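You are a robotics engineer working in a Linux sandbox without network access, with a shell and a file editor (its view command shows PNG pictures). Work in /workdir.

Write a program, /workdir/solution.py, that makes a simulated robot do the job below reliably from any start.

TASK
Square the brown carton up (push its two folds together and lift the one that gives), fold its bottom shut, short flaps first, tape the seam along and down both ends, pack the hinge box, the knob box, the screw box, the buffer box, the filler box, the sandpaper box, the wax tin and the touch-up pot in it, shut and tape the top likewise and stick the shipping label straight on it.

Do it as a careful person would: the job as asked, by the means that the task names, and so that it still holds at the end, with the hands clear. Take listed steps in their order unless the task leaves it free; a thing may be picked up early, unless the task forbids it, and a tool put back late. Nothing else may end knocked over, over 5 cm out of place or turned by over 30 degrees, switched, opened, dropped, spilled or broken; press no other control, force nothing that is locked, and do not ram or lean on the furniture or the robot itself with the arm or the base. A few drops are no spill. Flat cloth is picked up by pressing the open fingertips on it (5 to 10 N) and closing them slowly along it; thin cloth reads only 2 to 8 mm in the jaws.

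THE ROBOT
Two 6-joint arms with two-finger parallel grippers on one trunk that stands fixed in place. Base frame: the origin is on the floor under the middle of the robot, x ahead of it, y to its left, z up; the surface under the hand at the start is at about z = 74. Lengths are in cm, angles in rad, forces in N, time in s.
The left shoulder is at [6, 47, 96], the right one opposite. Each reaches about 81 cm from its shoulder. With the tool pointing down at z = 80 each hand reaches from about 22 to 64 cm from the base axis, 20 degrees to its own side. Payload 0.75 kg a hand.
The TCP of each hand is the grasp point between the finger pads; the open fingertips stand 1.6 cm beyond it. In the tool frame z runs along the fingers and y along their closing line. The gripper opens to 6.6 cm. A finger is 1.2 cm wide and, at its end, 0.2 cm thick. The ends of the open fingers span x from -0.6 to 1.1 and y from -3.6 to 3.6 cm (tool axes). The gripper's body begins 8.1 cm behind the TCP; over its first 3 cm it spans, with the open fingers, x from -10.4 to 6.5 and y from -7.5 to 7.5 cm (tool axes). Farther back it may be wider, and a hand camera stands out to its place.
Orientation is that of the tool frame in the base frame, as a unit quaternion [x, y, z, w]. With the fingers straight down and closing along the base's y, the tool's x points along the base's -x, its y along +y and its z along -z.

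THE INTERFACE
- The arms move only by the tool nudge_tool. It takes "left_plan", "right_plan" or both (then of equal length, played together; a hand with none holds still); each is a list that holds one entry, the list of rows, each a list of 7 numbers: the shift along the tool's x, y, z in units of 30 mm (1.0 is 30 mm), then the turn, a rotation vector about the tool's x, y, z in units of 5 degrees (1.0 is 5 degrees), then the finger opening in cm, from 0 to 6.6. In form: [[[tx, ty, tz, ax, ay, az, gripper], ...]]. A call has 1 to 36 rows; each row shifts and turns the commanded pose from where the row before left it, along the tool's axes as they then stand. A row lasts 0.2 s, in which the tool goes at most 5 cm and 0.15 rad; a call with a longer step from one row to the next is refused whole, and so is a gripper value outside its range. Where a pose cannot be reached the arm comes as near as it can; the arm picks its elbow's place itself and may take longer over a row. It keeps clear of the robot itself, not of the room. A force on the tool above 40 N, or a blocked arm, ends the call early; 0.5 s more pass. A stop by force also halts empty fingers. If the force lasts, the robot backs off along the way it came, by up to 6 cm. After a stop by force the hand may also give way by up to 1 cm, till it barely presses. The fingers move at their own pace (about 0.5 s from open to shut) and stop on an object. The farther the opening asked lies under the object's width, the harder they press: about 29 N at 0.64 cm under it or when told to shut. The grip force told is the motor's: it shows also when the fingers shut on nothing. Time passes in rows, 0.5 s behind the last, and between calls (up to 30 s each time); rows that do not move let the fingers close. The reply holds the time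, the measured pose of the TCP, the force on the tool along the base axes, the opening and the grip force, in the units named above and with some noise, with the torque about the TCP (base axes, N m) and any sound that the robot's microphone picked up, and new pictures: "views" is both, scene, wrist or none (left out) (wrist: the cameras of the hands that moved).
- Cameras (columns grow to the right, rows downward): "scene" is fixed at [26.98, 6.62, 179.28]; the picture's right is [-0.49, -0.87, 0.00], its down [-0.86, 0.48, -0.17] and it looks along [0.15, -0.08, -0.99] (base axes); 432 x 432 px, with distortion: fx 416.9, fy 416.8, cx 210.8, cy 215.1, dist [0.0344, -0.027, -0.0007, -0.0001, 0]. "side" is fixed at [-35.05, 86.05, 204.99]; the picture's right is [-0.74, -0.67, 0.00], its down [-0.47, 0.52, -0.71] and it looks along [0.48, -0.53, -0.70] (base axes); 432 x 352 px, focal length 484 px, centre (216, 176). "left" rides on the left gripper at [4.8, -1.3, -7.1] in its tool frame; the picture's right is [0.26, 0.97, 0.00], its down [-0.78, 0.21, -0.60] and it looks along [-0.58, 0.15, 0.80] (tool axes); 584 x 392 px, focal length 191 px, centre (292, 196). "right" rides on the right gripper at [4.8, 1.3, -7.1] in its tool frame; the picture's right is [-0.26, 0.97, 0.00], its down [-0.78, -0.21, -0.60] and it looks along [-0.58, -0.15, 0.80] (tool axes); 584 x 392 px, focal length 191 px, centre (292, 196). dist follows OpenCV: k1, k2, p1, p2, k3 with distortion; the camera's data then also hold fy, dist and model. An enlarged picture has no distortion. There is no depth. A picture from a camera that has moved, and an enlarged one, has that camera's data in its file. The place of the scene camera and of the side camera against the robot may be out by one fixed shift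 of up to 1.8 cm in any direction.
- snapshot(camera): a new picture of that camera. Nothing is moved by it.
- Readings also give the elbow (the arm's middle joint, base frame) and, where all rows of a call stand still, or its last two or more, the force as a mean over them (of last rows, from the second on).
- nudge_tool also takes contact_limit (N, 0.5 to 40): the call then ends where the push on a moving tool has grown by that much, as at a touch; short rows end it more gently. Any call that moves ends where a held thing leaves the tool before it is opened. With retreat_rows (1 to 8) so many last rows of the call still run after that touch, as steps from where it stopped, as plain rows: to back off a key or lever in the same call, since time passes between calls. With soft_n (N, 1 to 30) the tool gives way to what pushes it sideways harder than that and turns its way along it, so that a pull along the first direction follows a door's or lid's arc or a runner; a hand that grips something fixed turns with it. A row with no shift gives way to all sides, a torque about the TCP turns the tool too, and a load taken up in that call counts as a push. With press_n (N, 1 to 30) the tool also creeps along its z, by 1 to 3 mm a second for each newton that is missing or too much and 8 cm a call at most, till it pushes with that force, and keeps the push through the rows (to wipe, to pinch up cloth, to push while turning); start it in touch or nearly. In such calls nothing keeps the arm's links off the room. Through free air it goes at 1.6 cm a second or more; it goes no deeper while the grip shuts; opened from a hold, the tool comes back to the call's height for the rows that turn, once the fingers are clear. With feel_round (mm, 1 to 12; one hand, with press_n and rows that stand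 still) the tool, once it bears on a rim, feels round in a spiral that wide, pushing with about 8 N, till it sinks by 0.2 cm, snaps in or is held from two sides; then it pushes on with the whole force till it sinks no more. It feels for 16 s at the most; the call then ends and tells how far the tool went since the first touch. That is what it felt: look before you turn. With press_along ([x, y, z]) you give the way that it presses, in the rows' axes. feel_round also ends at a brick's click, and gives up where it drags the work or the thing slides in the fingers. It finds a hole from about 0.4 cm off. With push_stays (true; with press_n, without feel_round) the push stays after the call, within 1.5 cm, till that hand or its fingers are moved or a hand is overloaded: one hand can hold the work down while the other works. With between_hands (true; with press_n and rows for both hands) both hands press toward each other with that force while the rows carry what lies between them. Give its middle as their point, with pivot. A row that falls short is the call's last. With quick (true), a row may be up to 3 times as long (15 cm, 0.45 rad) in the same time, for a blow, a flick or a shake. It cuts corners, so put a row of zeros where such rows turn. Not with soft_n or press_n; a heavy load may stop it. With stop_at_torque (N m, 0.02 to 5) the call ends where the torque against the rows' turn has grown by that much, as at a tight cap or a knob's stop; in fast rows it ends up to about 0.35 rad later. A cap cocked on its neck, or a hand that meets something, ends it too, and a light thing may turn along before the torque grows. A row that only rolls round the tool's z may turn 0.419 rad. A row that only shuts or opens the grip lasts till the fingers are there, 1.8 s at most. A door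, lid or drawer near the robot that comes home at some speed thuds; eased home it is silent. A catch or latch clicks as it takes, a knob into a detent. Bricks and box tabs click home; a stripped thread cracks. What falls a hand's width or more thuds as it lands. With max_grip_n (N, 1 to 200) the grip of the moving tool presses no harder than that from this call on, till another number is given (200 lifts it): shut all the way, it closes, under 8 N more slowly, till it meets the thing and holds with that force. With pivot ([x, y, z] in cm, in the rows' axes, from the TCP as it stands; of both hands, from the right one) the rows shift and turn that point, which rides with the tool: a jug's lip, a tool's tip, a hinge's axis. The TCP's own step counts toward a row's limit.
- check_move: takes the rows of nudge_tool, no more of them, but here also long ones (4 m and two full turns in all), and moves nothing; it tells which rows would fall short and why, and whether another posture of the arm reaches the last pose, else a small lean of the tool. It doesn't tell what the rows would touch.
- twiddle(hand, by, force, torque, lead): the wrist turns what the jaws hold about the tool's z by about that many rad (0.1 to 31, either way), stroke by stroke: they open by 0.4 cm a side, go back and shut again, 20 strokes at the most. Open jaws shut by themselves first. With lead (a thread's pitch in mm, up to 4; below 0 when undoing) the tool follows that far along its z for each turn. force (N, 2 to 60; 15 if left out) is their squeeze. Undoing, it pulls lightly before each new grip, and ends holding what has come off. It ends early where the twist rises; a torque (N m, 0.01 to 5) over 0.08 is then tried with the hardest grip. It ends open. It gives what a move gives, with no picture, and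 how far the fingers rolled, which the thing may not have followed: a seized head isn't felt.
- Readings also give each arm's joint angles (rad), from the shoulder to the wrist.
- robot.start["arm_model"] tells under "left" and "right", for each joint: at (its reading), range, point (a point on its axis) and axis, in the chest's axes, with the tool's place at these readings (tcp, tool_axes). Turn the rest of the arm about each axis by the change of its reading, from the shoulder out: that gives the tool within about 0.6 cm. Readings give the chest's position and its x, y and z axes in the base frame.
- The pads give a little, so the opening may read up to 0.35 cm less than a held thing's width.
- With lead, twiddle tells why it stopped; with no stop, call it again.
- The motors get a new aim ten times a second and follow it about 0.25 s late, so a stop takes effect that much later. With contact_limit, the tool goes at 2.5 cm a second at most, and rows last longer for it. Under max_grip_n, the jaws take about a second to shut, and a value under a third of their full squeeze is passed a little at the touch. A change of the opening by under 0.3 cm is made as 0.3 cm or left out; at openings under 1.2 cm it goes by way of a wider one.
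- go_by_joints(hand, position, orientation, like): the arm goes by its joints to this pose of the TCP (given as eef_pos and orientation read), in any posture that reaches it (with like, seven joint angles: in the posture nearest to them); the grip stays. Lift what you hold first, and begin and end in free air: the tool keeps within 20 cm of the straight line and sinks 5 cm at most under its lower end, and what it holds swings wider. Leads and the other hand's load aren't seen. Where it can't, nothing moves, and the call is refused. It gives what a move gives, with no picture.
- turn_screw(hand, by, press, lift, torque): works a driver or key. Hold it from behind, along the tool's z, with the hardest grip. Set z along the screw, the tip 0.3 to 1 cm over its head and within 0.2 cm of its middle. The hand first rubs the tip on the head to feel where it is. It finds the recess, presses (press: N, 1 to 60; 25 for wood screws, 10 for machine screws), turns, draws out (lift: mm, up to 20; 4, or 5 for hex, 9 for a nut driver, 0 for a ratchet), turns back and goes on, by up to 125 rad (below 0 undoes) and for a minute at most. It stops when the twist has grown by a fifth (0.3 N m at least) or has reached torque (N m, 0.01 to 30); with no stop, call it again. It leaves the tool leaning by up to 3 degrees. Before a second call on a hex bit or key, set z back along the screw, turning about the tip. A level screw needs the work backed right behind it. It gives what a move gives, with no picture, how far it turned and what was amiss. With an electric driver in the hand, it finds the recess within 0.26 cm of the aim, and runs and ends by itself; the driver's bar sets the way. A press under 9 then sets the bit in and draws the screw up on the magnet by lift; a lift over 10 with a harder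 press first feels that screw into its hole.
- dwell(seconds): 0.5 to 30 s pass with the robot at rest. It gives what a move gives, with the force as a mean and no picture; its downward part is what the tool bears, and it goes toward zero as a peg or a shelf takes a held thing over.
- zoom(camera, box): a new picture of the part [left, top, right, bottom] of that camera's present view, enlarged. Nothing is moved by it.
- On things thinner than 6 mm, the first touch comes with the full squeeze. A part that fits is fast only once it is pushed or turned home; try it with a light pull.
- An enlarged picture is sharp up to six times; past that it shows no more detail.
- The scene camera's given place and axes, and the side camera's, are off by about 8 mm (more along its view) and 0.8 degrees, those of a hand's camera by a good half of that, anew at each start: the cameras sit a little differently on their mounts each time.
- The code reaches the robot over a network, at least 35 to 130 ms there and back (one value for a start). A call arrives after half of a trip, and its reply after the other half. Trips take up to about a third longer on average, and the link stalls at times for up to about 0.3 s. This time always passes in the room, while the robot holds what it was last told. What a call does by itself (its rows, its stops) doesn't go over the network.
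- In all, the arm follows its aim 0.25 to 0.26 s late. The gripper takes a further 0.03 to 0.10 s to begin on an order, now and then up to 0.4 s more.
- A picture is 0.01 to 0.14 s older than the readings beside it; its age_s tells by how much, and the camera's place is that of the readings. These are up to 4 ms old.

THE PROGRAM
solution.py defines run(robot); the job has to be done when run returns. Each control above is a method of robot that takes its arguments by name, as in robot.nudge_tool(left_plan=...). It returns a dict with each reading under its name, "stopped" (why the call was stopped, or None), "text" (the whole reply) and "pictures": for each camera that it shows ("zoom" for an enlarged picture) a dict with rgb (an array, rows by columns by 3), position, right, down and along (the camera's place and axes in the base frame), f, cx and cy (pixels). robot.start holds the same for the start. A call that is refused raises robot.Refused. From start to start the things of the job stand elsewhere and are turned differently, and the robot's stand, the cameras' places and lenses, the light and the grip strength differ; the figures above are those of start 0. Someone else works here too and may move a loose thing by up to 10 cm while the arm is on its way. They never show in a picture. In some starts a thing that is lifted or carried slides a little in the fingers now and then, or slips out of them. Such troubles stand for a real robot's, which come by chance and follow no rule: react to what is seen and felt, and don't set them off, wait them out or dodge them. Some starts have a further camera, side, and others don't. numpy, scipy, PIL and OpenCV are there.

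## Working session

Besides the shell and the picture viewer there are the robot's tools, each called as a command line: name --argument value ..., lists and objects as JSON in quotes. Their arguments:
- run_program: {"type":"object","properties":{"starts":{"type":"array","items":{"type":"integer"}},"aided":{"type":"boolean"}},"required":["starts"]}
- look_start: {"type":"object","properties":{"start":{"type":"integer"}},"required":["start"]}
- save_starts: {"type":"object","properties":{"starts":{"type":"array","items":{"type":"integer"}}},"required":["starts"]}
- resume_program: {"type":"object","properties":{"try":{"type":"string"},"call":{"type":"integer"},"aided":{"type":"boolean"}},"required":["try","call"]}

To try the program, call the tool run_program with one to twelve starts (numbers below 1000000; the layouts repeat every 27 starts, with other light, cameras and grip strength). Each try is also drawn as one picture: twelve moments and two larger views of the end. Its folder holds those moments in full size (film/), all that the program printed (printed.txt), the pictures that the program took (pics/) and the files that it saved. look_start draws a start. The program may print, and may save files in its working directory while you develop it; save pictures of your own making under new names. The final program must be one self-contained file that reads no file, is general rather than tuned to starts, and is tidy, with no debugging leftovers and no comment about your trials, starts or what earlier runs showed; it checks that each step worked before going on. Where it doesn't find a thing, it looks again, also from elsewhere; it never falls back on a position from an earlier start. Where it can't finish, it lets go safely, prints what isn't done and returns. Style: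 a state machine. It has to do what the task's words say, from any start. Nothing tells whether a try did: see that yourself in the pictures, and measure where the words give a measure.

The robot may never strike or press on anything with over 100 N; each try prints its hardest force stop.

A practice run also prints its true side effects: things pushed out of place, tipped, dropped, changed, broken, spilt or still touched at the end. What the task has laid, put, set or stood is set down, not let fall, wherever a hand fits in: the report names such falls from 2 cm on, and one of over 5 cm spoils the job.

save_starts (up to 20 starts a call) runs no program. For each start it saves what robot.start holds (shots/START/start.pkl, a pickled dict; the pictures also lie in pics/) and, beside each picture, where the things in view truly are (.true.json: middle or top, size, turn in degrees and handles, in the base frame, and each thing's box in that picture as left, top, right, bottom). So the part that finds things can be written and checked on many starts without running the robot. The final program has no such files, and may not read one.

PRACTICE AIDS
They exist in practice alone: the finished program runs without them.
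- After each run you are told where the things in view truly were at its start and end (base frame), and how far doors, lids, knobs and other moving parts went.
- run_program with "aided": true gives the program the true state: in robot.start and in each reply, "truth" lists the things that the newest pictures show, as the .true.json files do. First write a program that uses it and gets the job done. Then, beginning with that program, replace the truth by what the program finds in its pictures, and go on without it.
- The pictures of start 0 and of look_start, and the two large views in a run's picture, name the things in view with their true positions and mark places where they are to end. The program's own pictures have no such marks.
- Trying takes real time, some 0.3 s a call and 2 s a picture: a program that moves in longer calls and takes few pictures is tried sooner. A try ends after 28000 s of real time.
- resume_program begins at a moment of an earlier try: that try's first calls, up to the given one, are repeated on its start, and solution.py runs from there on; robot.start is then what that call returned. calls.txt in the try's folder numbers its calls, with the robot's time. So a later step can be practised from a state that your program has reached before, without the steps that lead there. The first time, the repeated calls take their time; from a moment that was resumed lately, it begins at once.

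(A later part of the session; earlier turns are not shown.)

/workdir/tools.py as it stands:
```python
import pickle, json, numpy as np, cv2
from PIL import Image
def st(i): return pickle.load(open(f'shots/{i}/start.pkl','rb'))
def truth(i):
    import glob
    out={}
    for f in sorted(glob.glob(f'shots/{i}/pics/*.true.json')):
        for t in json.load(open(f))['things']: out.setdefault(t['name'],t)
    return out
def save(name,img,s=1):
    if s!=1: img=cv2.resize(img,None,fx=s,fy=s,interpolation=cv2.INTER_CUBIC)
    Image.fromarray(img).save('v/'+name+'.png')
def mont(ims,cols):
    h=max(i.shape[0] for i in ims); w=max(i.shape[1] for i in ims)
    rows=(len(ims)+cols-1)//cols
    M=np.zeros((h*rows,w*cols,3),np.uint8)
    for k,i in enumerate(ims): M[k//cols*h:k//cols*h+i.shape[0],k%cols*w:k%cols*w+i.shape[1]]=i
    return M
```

View /workdir/v/a.png

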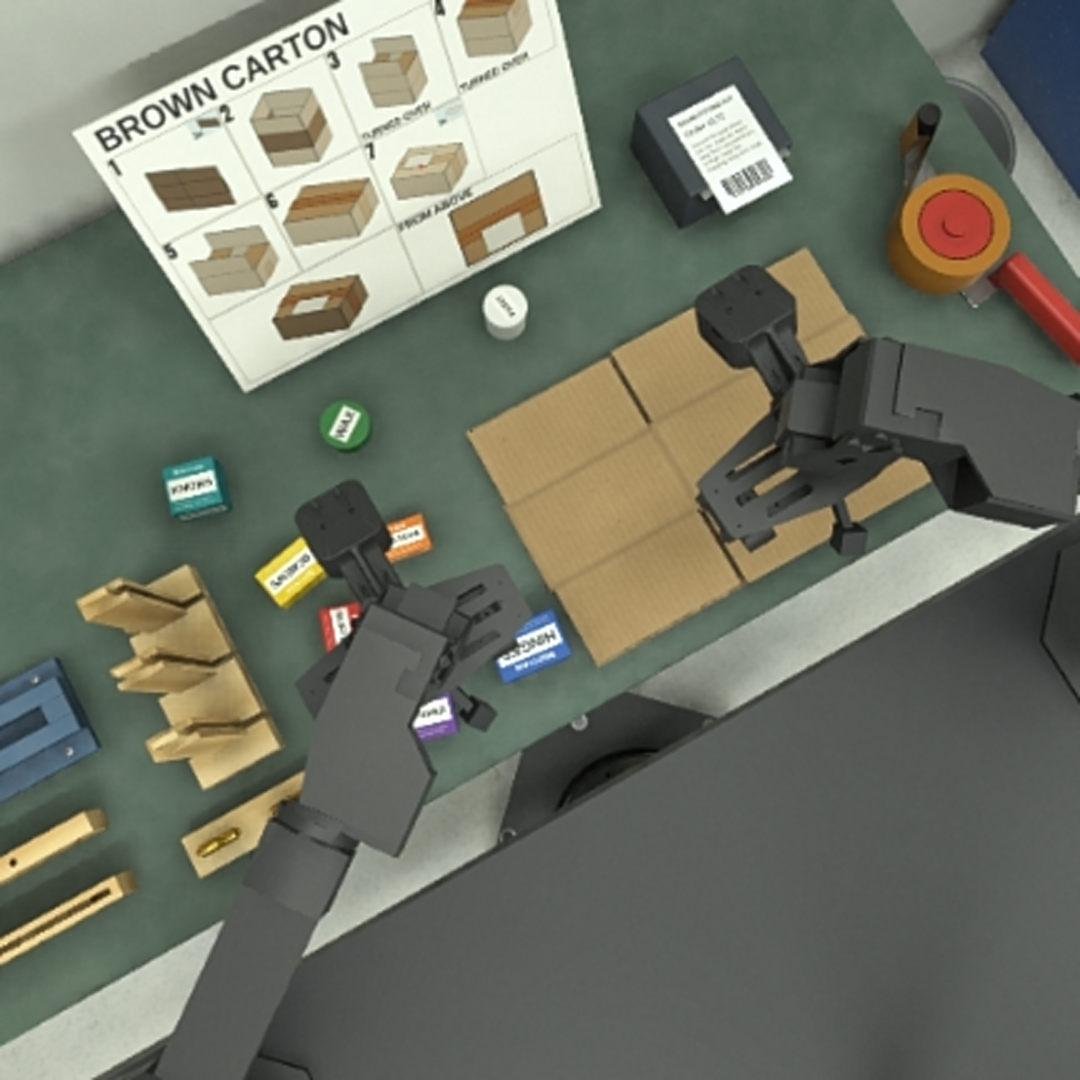

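View /workdir/v/b.png

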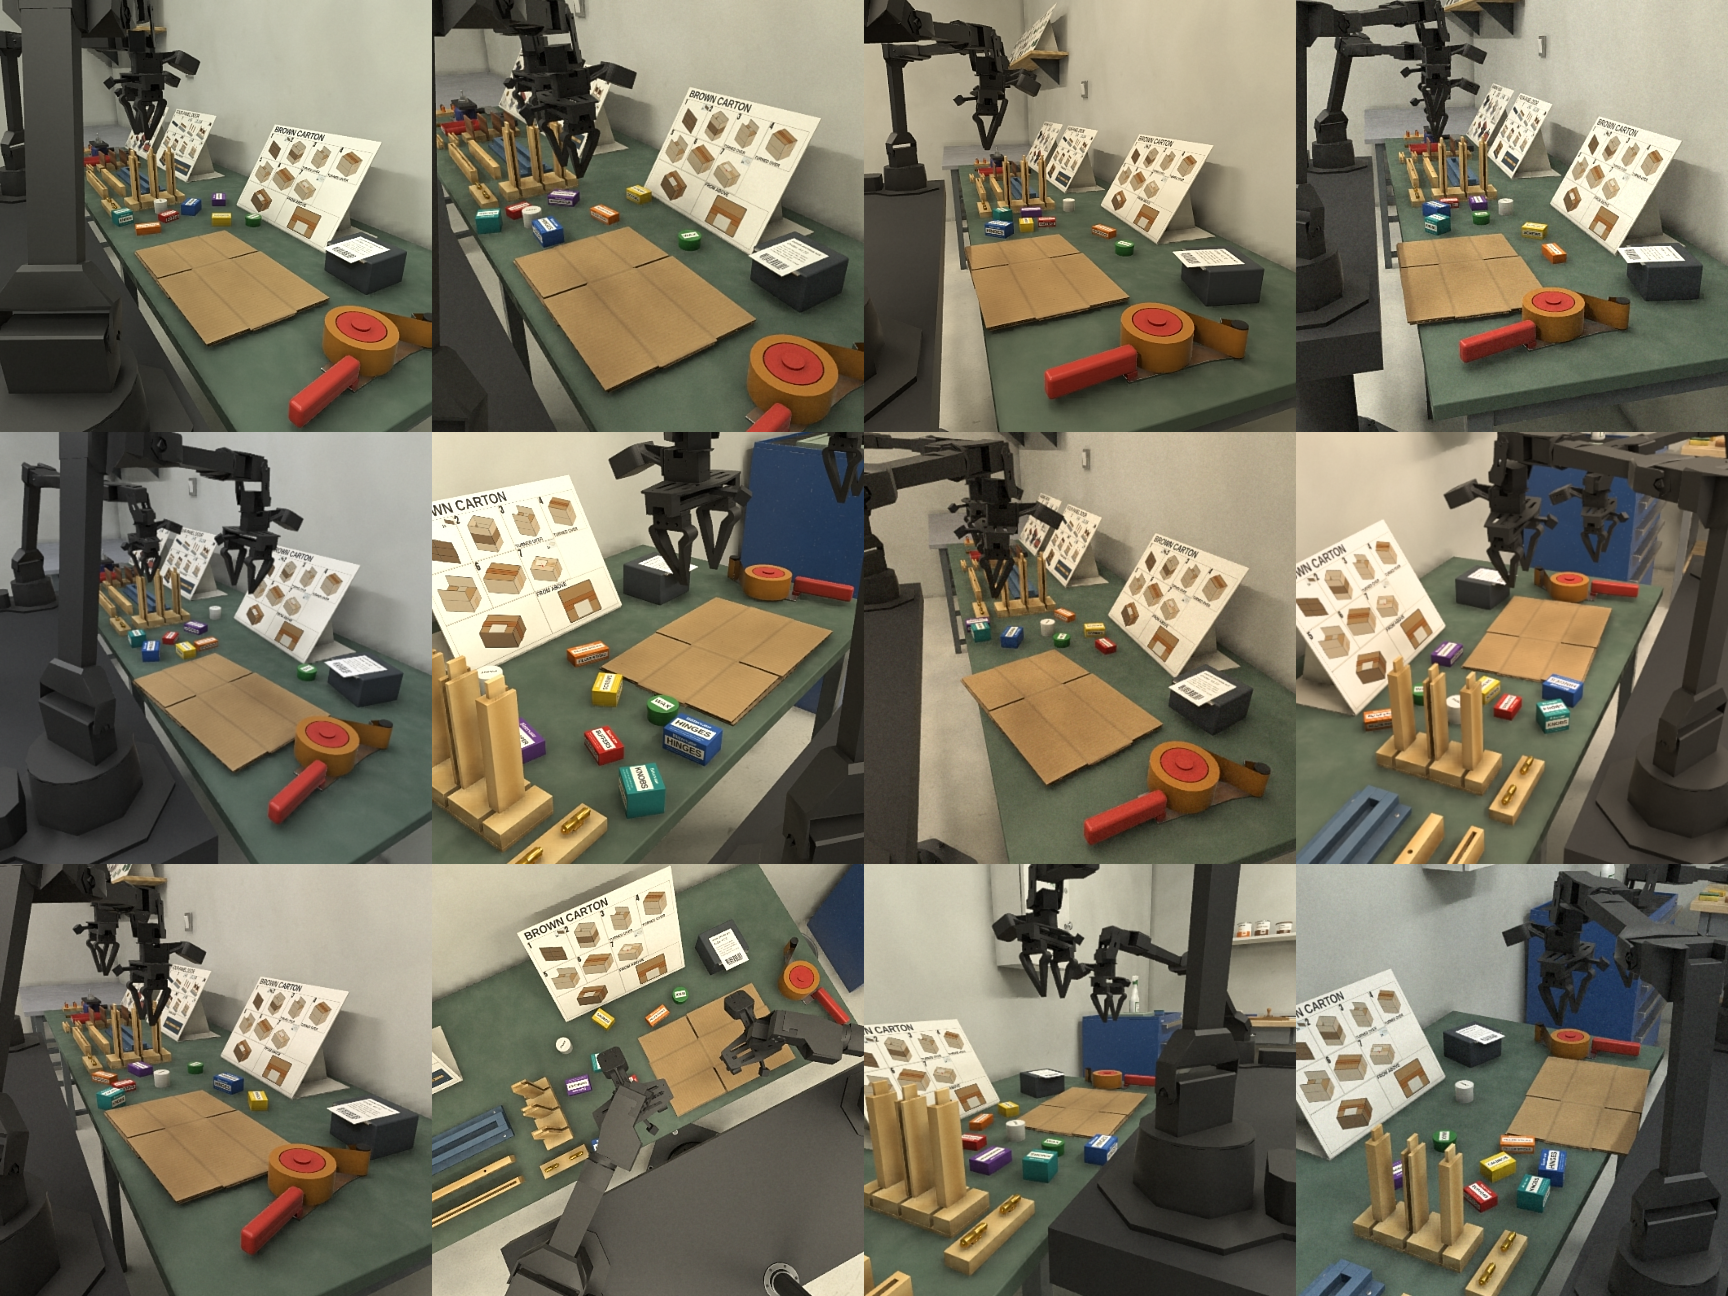

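```bash
cd /workdir; python3 -c "
from tools import *
seen={}
for i in range(27):
    t=truth(i)
    for n in t:
        if 'carton' in n or 'rack' in n: seen.setdefault(n,[]).append((i,t[n],t['brown carton']))
for n,l in seen.items():
    print(n,len(l))
    for i,t,c in l[:3]: print('   ',i,{k:v for k,v in t.items() if k not in('box','name')},c['centre'],c['yaw'])
for n in ['hinge box','knob box','screw box','buffer box','filler box','sandpaper box','wax tin','touch-up pot']:
    print(n,set(tuple(truth(i)[n]['size']) for i in range(27) if n in truth(i)), sum(n in truth(i) for i in range(27)))
    print('   ',[tuple(truth(i)[n]['centre'][:2]) for i in range(27) if n in truth(i)])
"
cat > solution.py <<'E'
import numpy as np
from PIL import Image
def run(robot):
    for k,(cam,box) in enumerate([('scene',[210,80,400,270]),('scene',[235,90,325,180]),('scene',[300,100,390,190]),('scene',[220,160,330,270]),('scene',[270,300,432,432]),('scene',[300,220,420,340]),('scene',[70,210,330,400])]):
        r=robot.zoom(camera=cam,box=box)
        print(r['text'])
        print({a:(b.shape if a=='rgb' else b) for a,b in r['pictures']['zoom'].items()})
    print(robot.start.get('truth'))
    print(dir(robot))
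E
```

```text
brown carton 27
    0 {'centre': [41.0, -13.5, 74.2], 'size': [24.0, 10.1, 0.4], 'yaw': -90.0, 'tilt': 0, 'foot_top_z': [74.0, 74.3]} [41.0, -13.5, 74.2] -90.0
    1 {'centre': [41.0, -3.5, 74.2], 'size': [24.0, 10.1, 0.4], 'yaw': -90.0, 'tilt': 0, 'foot_top_z': [74.0, 74.3]} [41.0, -3.5, 74.2] -90.0
    2 {'centre': [41.0, -3.5, 74.2], 'size': [24.0, 10.1, 0.4], 'yaw': -90.0, 'tilt': 0, 'foot_top_z': [74.0, 74.3]} [41.0, -3.5, 74.2] -90.0
brown carton inside 27
    0 {'top': [36.5, -13.5, 82.8], 'size': [22.8, 15.8], 'yaw': -90.0} [41.0, -13.5, 74.2] -90.0
    1 {'top': [36.5, -3.5, 82.8], 'size': [22.8, 15.8], 'yaw': -90.0} [41.0, -3.5, 74.2] -90.0
    2 {'top': [36.5, -3.5, 82.8], 'size': [22.8, 15.8], 'yaw': -90.0} [41.0, -3.5, 74.2] -90.0
brown carton left bottom flap 20
    0 {'centre': [32.0, -10.0, 74.9], 'handles': [[28.5, -12.7, 75.0]], 'moves': 'turns', 'axis': [0.0, -1.0, 0.03], 'pivot': [36.3, -10.0, 74.9], 'now': 0.0, 'shut_open': [90.0, 0.0]} [41.0, -13.5, 74.2] -90.0
    1 {'centre': [32.0, 0.0, 74.9], 'handles': [[28.5, -2.7, 75.0]], 'moves': 'turns', 'axis': [0.0, -1.0, 0.03], 'pivot': [36.3, 0.0, 74.9], 'now': 0.0, 'shut_open': [90.0, 0.0]} [41.0, -3.5, 74.2] -90.0
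    2 {'centre': [32.0, 0.0, 74.9], 'handles': [[28.5, -2.7, 75.0]], 'moves': 'turns', 'axis': [0.0, -1.0, 0.03], 'pivot': [36.3, 0.0, 74.9], 'now': 0.0, 'shut_open': [90.0, 0.0]} [41.0, -3.5, 74.2] -90.0
brown carton back bottom flap 14
    2 {'centre': [31.6, -20.5, 75.2], 'handles': [[28.1, -24.4, 75.2]], 'moves': 'turns', 'axis': [0.0, -1.0, 0.0], 'pivot': [35.9, -20.5, 75.2], 'now': 0.0, 'shut_open': [90.0, 0.0]} [41.0, -3.5, 74.2] -90.0
    3 {'centre': [28.0, -19.5, 75.2], 'handles': [[24.8, -23.6, 75.2]], 'moves': 'turns', 'axis': [0.06, -1.0, 0.0], 'pivot': [32.3, -19.3, 75.2], 'now': 0.0, 'shut_open': [90.0, 0.0]} [36.4, -2.0, 74.2] -87.0
    7 {'centre': [37.9, -18.6, 75.2], 'handles': [[35.7, -23.3, 75.2]], 'moves': 'turns', 'axis': [0.28, -0.96, 0.0], 'pivot': [42.1, -17.4, 75.2], 'now': 0.0, 'shut_open': [90.0, 0.0]} [42.2, 0.3, 74.2] -74.0
brown carton front bottom flap 17
    2 {'centre': [31.6, -3.5, 74.2], 'handles': [[28.1, 0.4, 74.2]], 'moves': 'turns', 'axis': [0.0, 1.0, 0.0], 'pivot': [35.9, -3.5, 74.2], 'now': 0.0, 'shut_open': [90.0, 0.0]} [41.0, -3.5, 74.2] -90.0
    3 {'centre': [27.0, -2.6, 74.2], 'handles': [[23.3, 1.1, 74.2]], 'moves': 'turns', 'axis': [-0.06, 1.0, 0.0], 'pivot': [31.3, -2.3, 74.2], 'now': 0.0, 'shut_open': [90.0, 0.0]} [36.4, -2.0, 74.2] -87.0
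    7 {'centre': [33.2, -2.3, 74.2], 'handles': [[28.8, 0.5, 74.2]], 'moves': 'turns', 'axis': [-0.28, 0.96, 0.0], 'pivot': [37.4, -1.1, 74.2], 'now': 0.0, 'shut_open': [90.0, 0.0]} [42.2, 0.3, 74.2] -74.0
brown carton back wall 10
    2 {'centre': [41.0, -20.5, 75.2], 'moves': 'turns', 'axis': [-1.0, 0.0, 0.0], 'pivot': [41.0, -32.5, 75.0], 'now': 178.0, 'shut_open': [90.0, 0.0]} [41.0, -3.5, 74.2] -90.0
    5 {'centre': [40.7, -31.9, 75.2], 'moves': 'turns', 'axis': [-0.99, -0.15, 0.0], 'pivot': [42.5, -43.7, 75.0], 'now': 178.0, 'shut_open': [90.0, 0.0]} [38.2, -15.1, 74.2] -81.0
    7 {'centre': [46.9, -16.0, 75.2], 'moves': 'turns', 'axis': [-0.96, -0.28, 0.0], 'pivot': [50.3, -27.6, 75.0], 'now': 178.0, 'shut_open': [90.0, 0.0]} [42.2, 0.3, 74.2] -74.0
brown carton left wall 13
    3 {'centre': [36.2, 1.5, 74.9], 'moves': 'turns', 'axis': [-1.0, -0.06, 0.0], 'pivot': [36.7, -7.0, 75.0], 'now': 2.0, 'shut_open': [90.0, 0.0]} [36.4, -2.0, 74.2] -87.0
    4 {'centre': [35.8, -12.1, 74.9], 'moves': 'turns', 'axis': [-1.0, 0.0, 0.0], 'pivot': [35.8, -20.6, 75.0], 'now': 2.0, 'shut_open': [90.0, 0.0]} [35.8, -15.6, 74.2] -90.0
    6 {'centre': [46.0, 5.0, 74.9], 'moves': 'turns', 'axis': [-1.0, 0.0, 0.0], 'pivot': [46.0, -3.5, 75.0], 'now': 2.0, 'shut_open': [90.0, 0.0]} [46.0, 1.5, 74.2] -90.0
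brown carton back top flap 1
    5 {'centre': [50.0, -30.5, 75.2], 'handles': [[53.4, -30.0, 75.2]], 'moves': 'turns', 'axis': [-0.15, 0.99, 0.0], 'pivot': [45.7, -31.1, 75.2], 'now': 0.0, 'shut_open': [90.0, 0.0]} [38.2, -15.1, 74.2] -81.0
brown carton right bottom flap 4
    7 {'centre': [39.3, -21.9, 74.5], 'handles': [[35.2, -20.2, 74.4]], 'moves': 'turns', 'axis': [-0.28, 0.96, -0.03], 'pivot': [43.4, -20.7, 74.5], 'now': -0.0, 'shut_open': [90.0, 0.0]} [42.2, 0.3, 74.2] -74.0
    8 {'centre': [37.6, -23.2, 74.5], 'handles': [[33.9, -20.8, 74.4]], 'moves': 'turns', 'axis': [-0.09, 1.0, -0.03], 'pivot': [41.9, -22.8, 74.5], 'now': -0.0, 'shut_open': [90.0, 0.0]} [44.8, -2.0, 74.2] -85.0
    20 {'centre': [41.2, -24.4, 74.5], 'handles': [[37.8, -21.5, 74.4]], 'moves': 'turns', 'axis': [0.03, 1.0, -0.03], 'pivot': [45.5, -24.5, 74.5], 'now': -0.0, 'shut_open': [90.0, 0.0]} [50.9, -4.2, 74.2] -92.0
brown carton front top flap 1
    19 {'centre': [44.8, -5.4, 74.2], 'handles': [[48.3, -5.2, 74.2]], 'moves': 'turns', 'axis': [0.06, -1.0, 0.0], 'pivot': [40.5, -5.7, 74.2], 'now': 0.0, 'shut_open': [90.0, 0.0]} [35.4, -6.0, 74.2] -86.0
rail rack 3
    21 {'centre': [45.5, 37.5, 75.4], 'size': [8.0, 20.0, 2.8], 'yaw': -90.0, 'tilt': 0, 'foot_top_z': [74.0, 76.8]} [41.0, -8.5, 74.2] -90.0
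    23 {'centre': [45.5, 47.5, 75.4], 'size': [8.0, 20.0, 2.8], 'yaw': -90.0, 'tilt': 0, 'foot_top_z': [74.0, 76.8]} [41.3, -1.5, 74.2] -80.0
    24 {'centre': [45.5, 47.5, 75.4], 'size': [8.0, 20.0, 2.8], 'yaw': -90.0, 'tilt': 0, 'foot_top_z': [74.0, 76.8]} [36.1, -1.8, 74.2] -88.0
brown carton right wall 1
    22 {'centre': [36.8, -23.2, 74.5], 'moves': 'turns', 'axis': [-0.99, 0.11, 0.0], 'pivot': [37.8, -14.7, 74.3], 'now': 2.0, 'shut_open': [90.0, 0.0]} [39.1, -2.8, 74.2] -96.0
hinge box {(7.0, 4.8, 3.6)} 27
    [(32.4, 3.3), (53.2, 28.5), (37.1, 13.9), (32.6, 17.6), (34.7, 16.6), (32.6, 6.7), (34.3, 21.9), (41.7, 24.3), (32.7, 13.5), (60.8, 7.6), (29.5, 26.0), (26.6, 24.3), (31.7, 16.4), (31.5, 6.5), (31.5, 6.5), (32.9, 19.0), (37.0, 22.6), (41.4, 4.9), (28.8, 6.7), (30.7, 17.4), (36.2, 17.1), (32.5, 10.2), (30.0, 19.3), (38.4, 34.6), (30.8, 29.6), (33.7, 26.4), (31.1, 32.2)]
knob box {(5.0, 4.8, 4.0)} 27
    [(61.9, 24.4), (30.6, 30.6), (27.5, 25.7), (35.3, 30.6), (33.5, 3.8), (31.7, 17.4), (33.3, 35.2), (33.5, 30.2), (31.6, 23.3), (29.3, 10.0), (52.4, 16.8), (33.9, 36.0), (31.9, 25.6), (45.9, 24.0), (39.8, 7.9), (32.4, 32.3), (37.1, 32.0), (34.0, 20.0), (36.9, 11.1), (42.9, 30.2), (29.5, 28.4), (32.7, 18.0), (54.6, 15.1), (31.0, 19.5), (37.0, 19.9), (38.1, 36.8), (32.8, 42.3)]
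screw box {(5.8, 4.0, 2.8)} 27
    [(50.0, 20.0), (56.7, 14.4), (65.2, 21.4), (41.1, 20.0), (57.4, -5.9), (42.0, 2.9), (52.7, 19.1), (66.4, 22.1), (47.7, 19.2), (62.0, -5.6), (64.5, 10.2), (62.1, 8.3), (41.5, 20.3), (40.0, 6.5), (58.5, -0.8), (66.3, 12.0), (62.1, 19.1), (59.9, 10.5), (43.3, 1.2), (44.8, 17.2), (45.9, 24.8), (64.3, 13.1), (59.6, -6.0), (62.6, 38.6), (52.2, 19.0), (62.1, 31.8), (46.2, 28.0)]
buffer box {(5.5, 3.8, 2.2)} 27
    [(42.2, 18.4), (44.0, 25.9), (35.7, 29.5), (48.2, 21.7), (39.5, 24.7), (41.9, 14.5), (43.7, 30.4), (65.8, 11.8), (41.1, 22.5), (34.7, 19.7), (41.7, 11.1), (55.3, 30.8), (40.7, 29.5), (40.4, 14.0), (40.1, 22.2), (46.3, 35.9), (48.1, 25.7), (63.6, -7.7), (55.8, 23.6), (62.6, 29.9), (29.4, 2.6), (38.2, 25.1), (41.4, 27.0), (59.4, 29.4), (61.3, 38.7), (64.6, 48.8), (62.8, 19.3)]
filler box {(7.0, 3.4, 2.2)} 27
    [(48.0, 10.0), (35.1, 19.7), (52.3, 16.1), (61.9, 7.4), (57.6, -20.7), (49.8, 4.8), (63.8, 11.6), (61.5, 36.7), (61.3, 35.6), (31.5, 29.0), (58.2, -5.4), (62.3, 19.4), (41.5, 10.9), (64.7, 18.9), (63.8, -12.4), (53.5, 21.5), (59.9, 10.2), (58.9, -24.7), (29.6, 20.0), (56.4, 6.5), (45.3, 12.4), (59.7, 3.6), (46.9, 18.0), (61.2, 8.8), (55.9, 27.8), (62.5, 8.9), (64.3, 8.0)]
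sandpaper box {(7.0, 4.8, 2.5)} 27
    [(31.8, 15.8), (65.5, 31.8), (47.8, 30.5), (45.5, 33.6), (48.0, 22.0), (53.0, 18.5), (53.5, 37.5), (33.3, 37.8), (62.2, 8.1), (42.8, 31.7), (49.1, 25.8), (44.9, 36.6), (57.2, 29.7), (56.9, 17.6), (49.2, 22.1), (54.4, 37.0), (44.3, 43.3), (42.6, 22.3), (52.2, 15.1), (53.6, 30.4), (53.2, 28.4), (51.8, 21.1), (55.9, 27.5), (48.9, 29.8), (39.2, 37.5), (50.6, 40.0), (48.6, 42.9)]
wax tin {(5.0, 5.0, 2.6)} 27
    [(60.7, 8.6), (64.8, 9.2), (61.5, -5.5), (61.7, -6.9), (46.1, 8.0), (64.3, -24.8), (42.2, 18.2), (55.0, 18.7), (58.6, 25.3), (58.5, 25.1), (60.9, -14.8), (36.8, 26.5), (55.4, 16.6), (57.8, -1.7), (52.4, 7.7), (44.5, 26.7), (61.0, 30.0), (51.0, 4.1), (60.3, -16.9), (55.3, 16.9), (63.0, 23.6), (63.8, -9.7), (61.3, 7.1), (55.7, 17.5), (57.7, -7.6), (51.2, 26.6), (55.0, 21.6)]
touch-up pot {(4.4, 4.4, 4.0)} 27
    [(63.3, -11.2), (44.4, 33.7), (36.5, 22.1), (60.0, 35.8), (54.6, 13.8), (65.4, 27.2), (68.2, 30.5), (53.1, 27.0), (49.1, 28.5), (45.4, 18.6), (61.9, 24.5), (48.7, 23.0), (61.4, -3.3), (57.1, 8.9), (60.7, 23.5), (65.8, 36.7), (58.3, 44.8), (32.3, 5.7), (61.1, 4.0), (56.7, -3.5), (55.3, 17.7), (64.2, 27.2), (39.5, 15.6), (45.0, 20.3), (63.8, 10.8), (62.6, 20.3), (60.3, 36.2)]
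```

run_program --starts '[2]' --aided true

```text
start 2: the program ran to its end; ended at 1 s after 7 calls; force stops 0; side effects: none; picture: runs/004_start2/film.png
truly, at the start (base frame, cm): brown carton middle [41.0, -3.5, 74.2], turned -90.0 degrees; hinge box middle [37.1, 13.9, 75.8], turned -92.0 degrees; brown carton inside top [36.5, -3.5, 82.8], turned -90.0 degrees; knob box middle [27.5, 25.7, 76.0], turned 158.0 degrees; screw box middle [65.2, 21.4, 75.4], turned -83.0 degrees; buffer box middle [35.7, 29.5, 75.1], turned -169.0 degrees; filler box middle [52.3, 16.1, 75.1], turned -78.0 degrees; sandpaper box middle [47.8, 30.5, 75.2], turned -45.0 degrees; wax tin middle [61.5, -5.5, 75.3], turned -15.0 degrees; touch-up pot middle [36.5, 22.1, 76.0], turned -11.0 degrees; shipping label middle [65.5, -28.0, 81.5], turned -90.0 degrees; brown carton back bottom flap middle [31.6, -20.5, 75.2], turned to 0.0 degrees (shut 90.0, open 0.0); brown carton front bottom flap middle [31.6, -3.5, 74.2], turned to 0.0 degrees (shut 90.0, open 0.0); end rail middle [39.0, 42.5, 84.3], turned -90.0 degrees; brown carton left bottom flap middle [32.0, 0.0, 74.9], turned to 0.0 degrees (shut 90.0, open 0.0); brown carton back wall middle [41.0, -20.5, 75.2], turned to 178.0 degrees (shut 90.0, open 0.0)
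truly, at the end (base frame, cm): brown carton middle [41.0, -3.5, 74.2], turned -90.0 degrees; hinge box middle [37.1, 13.9, 75.8], turned -92.0 degrees; brown carton inside top [36.5, -3.5, 82.8], turned -90.0 degrees; knob box middle [27.5, 25.7, 76.0], turned 158.0 degrees; screw box middle [65.2, 21.4, 75.4], turned -83.0 degrees; buffer box middle [35.7, 29.5, 75.1], turned -169.0 degrees; filler box middle [52.3, 16.1, 75.1], turned -78.0 degrees; sandpaper box middle [47.8, 30.5, 75.2], turned -45.0 degrees; wax tin middle [61.5, -5.5, 75.3], turned -15.0 degrees; touch-up pot middle [36.5, 22.1, 76.0], turned -11.0 degrees; shipping label middle [65.5, -28.0, 81.5], turned -90.0 degrees; brown carton back bottom flap middle [31.6, -20.5, 75.2], turned to 0.0 degrees (shut 90.0, open 0.0); brown carton front bottom flap middle [31.6, -3.5, 74.2], turned to 0.0 degrees (shut 90.0, open 0.0); end rail middle [39.0, 42.5, 84.3], turned -90.0 degrees; brown carton left bottom flap middle [32.0, 0.0, 74.9], turned to 0.0 degrees (shut 90.0, open 0.0); brown carton back wall middle [41.0, -20.5, 75.2], turned to 178.0 degrees (shut 90.0, open 0.0)
truly, parts that move: brown carton back bottom flap turns from 90 (shut) to 0 (open) degrees: 0 at the start, 0 to 0 on the way, 0 at the end; brown carton front bottom flap turns from 90 (shut) to 0 (open) degrees: 0 at the start, 0 to 0 on the way, 0 at the end; brown carton left bottom flap turns from 90 (shut) to 0 (open) degrees: 0 at the start, 0 to 0 on the way, 0 at the end; brown carton back wall turns from 90 (shut) to 0 (open) degrees: 178 at the start, 178 to 178 on the way, 178 at the end
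, 'yaw': -90.0}, {'name': 'knob box', 'centre': [27.5, 25.7, 76.0], 'size': [5.0, 4.8, 4.0], 'yaw': 158.0, 'tilt': 0, 'foot_top_z': [74.0, 78.0]}, {'name': 'screw box', 'centre': [65.2, 21.4, 75.4], 'size': [5.8, 4.0, 2.8], 'yaw': -83.0, 'tilt': 0, 'foot_top_z': [74.0, 76.8]}, {'name': 'buffer box', 'centre': [35.7, 29.5, 75.1], 'size': [5.5, 3.8, 2.2], 'yaw': -169.0, 'tilt': 0, 'foot_top_z': [74.0, 76.2]}, {'name': 'filler box', 'centre': [52.3, 16.1, 75.1], 'size': [7.0, 3.4, 2.2], 'yaw': -78.0, 'tilt': 0, 'foot_top_z': [74.0, 76.2]}, {'name': 'sandpaper box', 'centre': [47.8, 30.5, 75.2], 'size': [7.0, 4.8, 2.5], 'yaw': -45.0, 'tilt': 0, 'foot_top_z': [74.0, 76.5]}, {'name': 'wax tin', 'centre': [61.5, -5.5, 75.3], 'size': [5.0, 5.0, 2.6], 'yaw': -15.0, 'tilt': 0, 'foot_top_z': [74.0, 76.6]}, {'name': 'touch-up pot', 'centre': [36.5, 22.1, 76.0], 'size': [4.4, 4.4, 4.0], 'yaw': -11.0, 'tilt': 0, 'foot_top_z': [74.0, 78.0]}, {'name': 'shipping label', 'centre': [65.5, -28.0, 81.5], 'size': [7.6, 11.4, 0.0], 'yaw': -90.0, 'tilt': 0, 'foot_top_z': [81.4, 81.6]}, {'name': 'brown carton back bottom flap', 'centre': [31.6, -20.5, 75.2], 'handles': [[28.1, -24.4, 75.2]], 'moves': 'turns', 'axis': [0.0, -1.0, 0.0], 'pivot': [35.9, -20.5, 75.2], 'now': 0.0, 'shut_open': [90.0, 0.0]}, {'name': 'brown carton front bottom flap', 'centre': [31.6, -3.5, 74.2], 'handles': [[28.1, 0.4, 74.2]], 'moves': 'turns', 'axis': [0.0, 1.0, 0.0], 'pivot': [35.9, -3.5, 74.2], 'now': 0.0, 'shut_open': [90.0, 0.0]}, {'name': 'end rail', 'centre': [39.0, 42.5, 84.3], 'size': [4.0, 1.9, 19.0], 'yaw': -90.0, 'tilt': 0, 'foot_top_z': [74.8, 93.8]}, {'name': 'brown carton left bottom flap', 'centre': [32.0, 0.0, 74.9], 'handles': [[28.5, -2.7, 75.0]], 'moves': 'turns', 'axis': [0.0, -1.0, 0.03], 'pivot':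 [36.3, 0.0, 74.9], 'now': 0.0, 'shut_open': [90.0, 0.0]}, {'name': 'brown carton back wall', 'centre': [41.0, -20.5, 75.2], 'moves': 'turns', 'axis': [-1.0, 0.0, 0.0], 'pivot': [41.0, -32.5, 75.0], 'now': 178.0, 'shut_open': [90.0, 0.0]}]
['Refused', '__class__', '__delattr__', '__dict__', '__dir__', '__doc__', '__eq__', '__firstlineno__', '__format__', '__ge__', '__getattr__', '__getattribute__', '__getstate__', '__gt__', '__hash__', '__init__', '__init_subclass__', '__le__', '__lt__', '__module__', '__ne__', '__new__', '__reduce__', '__reduce_ex__', '__repr__', '__setattr__', '__sizeof__', '__static_attributes__', '__str__', '__subclasshook__', '__weakref__', '_answer', '_n', 'start']
```

```bash
cd /workdir; ls -R runs/004_start2; head -c 3000 runs/004_start2/printed.txt; cat runs/004_start2/calls.txt; cat runs/004_start2/pics/001*.json
```

```text
runs/004_start2:
calls.txt
film
film.png
pics
printed.txt
solution.py

runs/004_start2/film:
00_0s.png
01_0s.png
02_0s.png
03_0s.png
04_0s.png
05_0s.png
06_1s.png
07_1s.png
08_1s.png
09_1s.png
10_1s.png
11_1s.png

runs/004_start2/pics:
000_left.json
000_left.png
000_right.json
000_right.png
000_scene.json
000_scene.png
000_side.json
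000_side.png
001_zoom.json
001_zoom.png
002_zoom.json
002_zoom.png
003_zoom.json
003_zoom.png
004_zoom.json
004_zoom.png
005_zoom.json
005_zoom.png
006_zoom.json
006_zoom.png
007_zoom.json
007_zoom.png
2.28 times; it has an f, cx and cy of its own
{'position': array([  8.12, -73.49, 122.51]), 'right': array([ 0.8464, -0.5325,  0.    ]), 'down': array([-0.2312, -0.3675, -0.9008]), 'along': array([ 0.4797,  0.7625, -0.4342]), 'f': 1023.2, 'cx': 2.4, 'cy': 306.7, 'age_s': 0.096, 'rgb': (432, 432, 3)}
4.81 times; it has an f, cx and cy of its own
{'position': array([  8.12, -73.49, 122.51]), 'right': array([ 0.8464, -0.5325,  0.    ]), 'down': array([-0.2312, -0.3675, -0.9008]), 'along': array([ 0.4797,  0.7625, -0.4342]), 'f': 2160.1, 'cx': -116.0, 'cy': 599.9, 'age_s': 0.079, 'rgb': (432, 432, 3)}
4.81 times; it has an f, cx and cy of its own
{'position': array([  8.12, -73.49, 122.51]), 'right': array([ 0.8464, -0.5325,  0.    ]), 'down': array([-0.2312, -0.3675, -0.9008]), 'along': array([ 0.4797,  0.7625, -0.4342]), 'f': 2162.0, 'cx': -427.3, 'cy': 551.8, 'age_s': 0.082, 'rgb': (432, 432, 3)}
3.93 times; it has an f, cx and cy of its own
{'position': array([  8.12, -73.49, 122.51]), 'right': array([ 0.8464, -0.5325,  0.    ]), 'down': array([-0.2312, -0.3675, -0.9008]), 'along': array([ 0.4797,  0.7625, -0.4342]), 'f': 1763.4, 'cx': -35.6, 'cy': 216.2, 'age_s': 0.074, 'rgb': (432, 432, 3)}
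2.69 times; it has an f, cx and cy of its own
{'position': array([  8.12, -73.49, 122.51]), 'right': array([ 0.8464, -0.5325,  0.    ]), 'down': array([-0.2312, -0.3675, -0.9008]), 'along': array([ 0.4797,  0.7625, -0.4342]), 'f': 1206.4, 'cx': -158.1, 'cy': -161.0, 'age_s': 0.09, 'rgb': (432, 432, 3)}
3.61 times; it has an f, cx and cy of its own
{'position': array([  8.12, -73.49, 122.51]), 'right': array([ 0.8464, -0.5325,  0.    ]), 'down': array([-0.2312, -0.3675, -0.9008]), 'along': array([ 0.4797,  0.7625, -0.4342]), 'f': 1621.1, 'cx': -319.9, 'cy': -17.7, 'age_s': 0.097, 'rgb': (432, 432, 3)}
1.67 times; it has an f, cx and cy of its own
{'position': array([  8.12, -73.49, 122.51]), 'right': array([ 0.8464, -0.5325,  0.    ]), 'down': array([-0.2312, -0.3675, -0.9008]), 'along': array([ 0.4797,  0.7625, -0.4342]), 'f': 748.2, 'cx': 233.8, 'cy': 66.8, 'age_s': 0.103, 'rgb': (432, 432, 3)}
[{'name': 'brown carton', 'centre': [41.0, -3.5, 74.2], 'size': [24.0, 10.1, 0.4], 'yaw': -90.0, 'tilt': 0, 'foot_top_z': [74.0, 74.3]}, {'name': 'hinge box', 'centre': [37.1, 13.9, 75.8], 'size': [7.0, 4.8, 3.6], 'yaw': -92.0, 'tilt': 0, 'foot_top_z': [74.0, 77.6]}, {'name': 'brown carton inside', 'top': [36.5, -3.5, 82.8], 'size': [22.8, 15.8], 'yaw': -90.0}, {'name': 'knob box', 'centre': [27.5, 25.7, 76.0], 'size': [5.0, 4.8, 4.0], 'yaw': 158.0, 'tilt': 0, 'foot_top_z': [74.0, 78.0]}, {'name': 'screw box', 'centre': [65.2, 21.4, 75.4], 'size': [5.8, 4.0, 2.8], 'yaw': -83.0, 'tilt': 0, 'foot_top_z': [74.0, 76.8]}, {'name': 'buffer box', 'centre': [35.7, 29.5, 75.1], 'size': [5.5, 3.8, 2.2], 'yaw': -169.0, 'tilt': 0, 'foot_top_z': [74.0, 76.2]}, {'name': 'filler box', 'centre': [52.3, 16.1, 75.1], 'size': [7.0, 3.4, 2.2], 'yaw': -78.0, 'tilt': 0, 'foot_top_z': [74.1 0.1 s zoom
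2 0.2 s zoom
3 0.4 s zoom
4 0.6 s zoom
5 0.7 s zoom
6 0.9 s zoom
7 1.0 s zoom
{"position": [8.12, -73.49, 122.51], "right": [0.8464, -0.5325, 0.0], "down": [-0.2312, -0.3675, -0.9008], "along": [0.4797, 0.7625, -0.4342], "f": 1023.2, "cx": 2.4, "cy": 306.7, "age_s": 0.096}
```

```bash
cd /workdir; python3 -c "
from tools import *
ims=[np.array(Image.open(f'runs/004_start2/pics/00{i}_zoom.png').convert('RGB')) for i in range(1,8)]
save('a',mont([ims[1],ims[2],ims[3],ims[0]],2),1.6)
save('b',mont([ims[4],ims[5],ims[6]],3),1.3)
"
```

```text
(no output)
```

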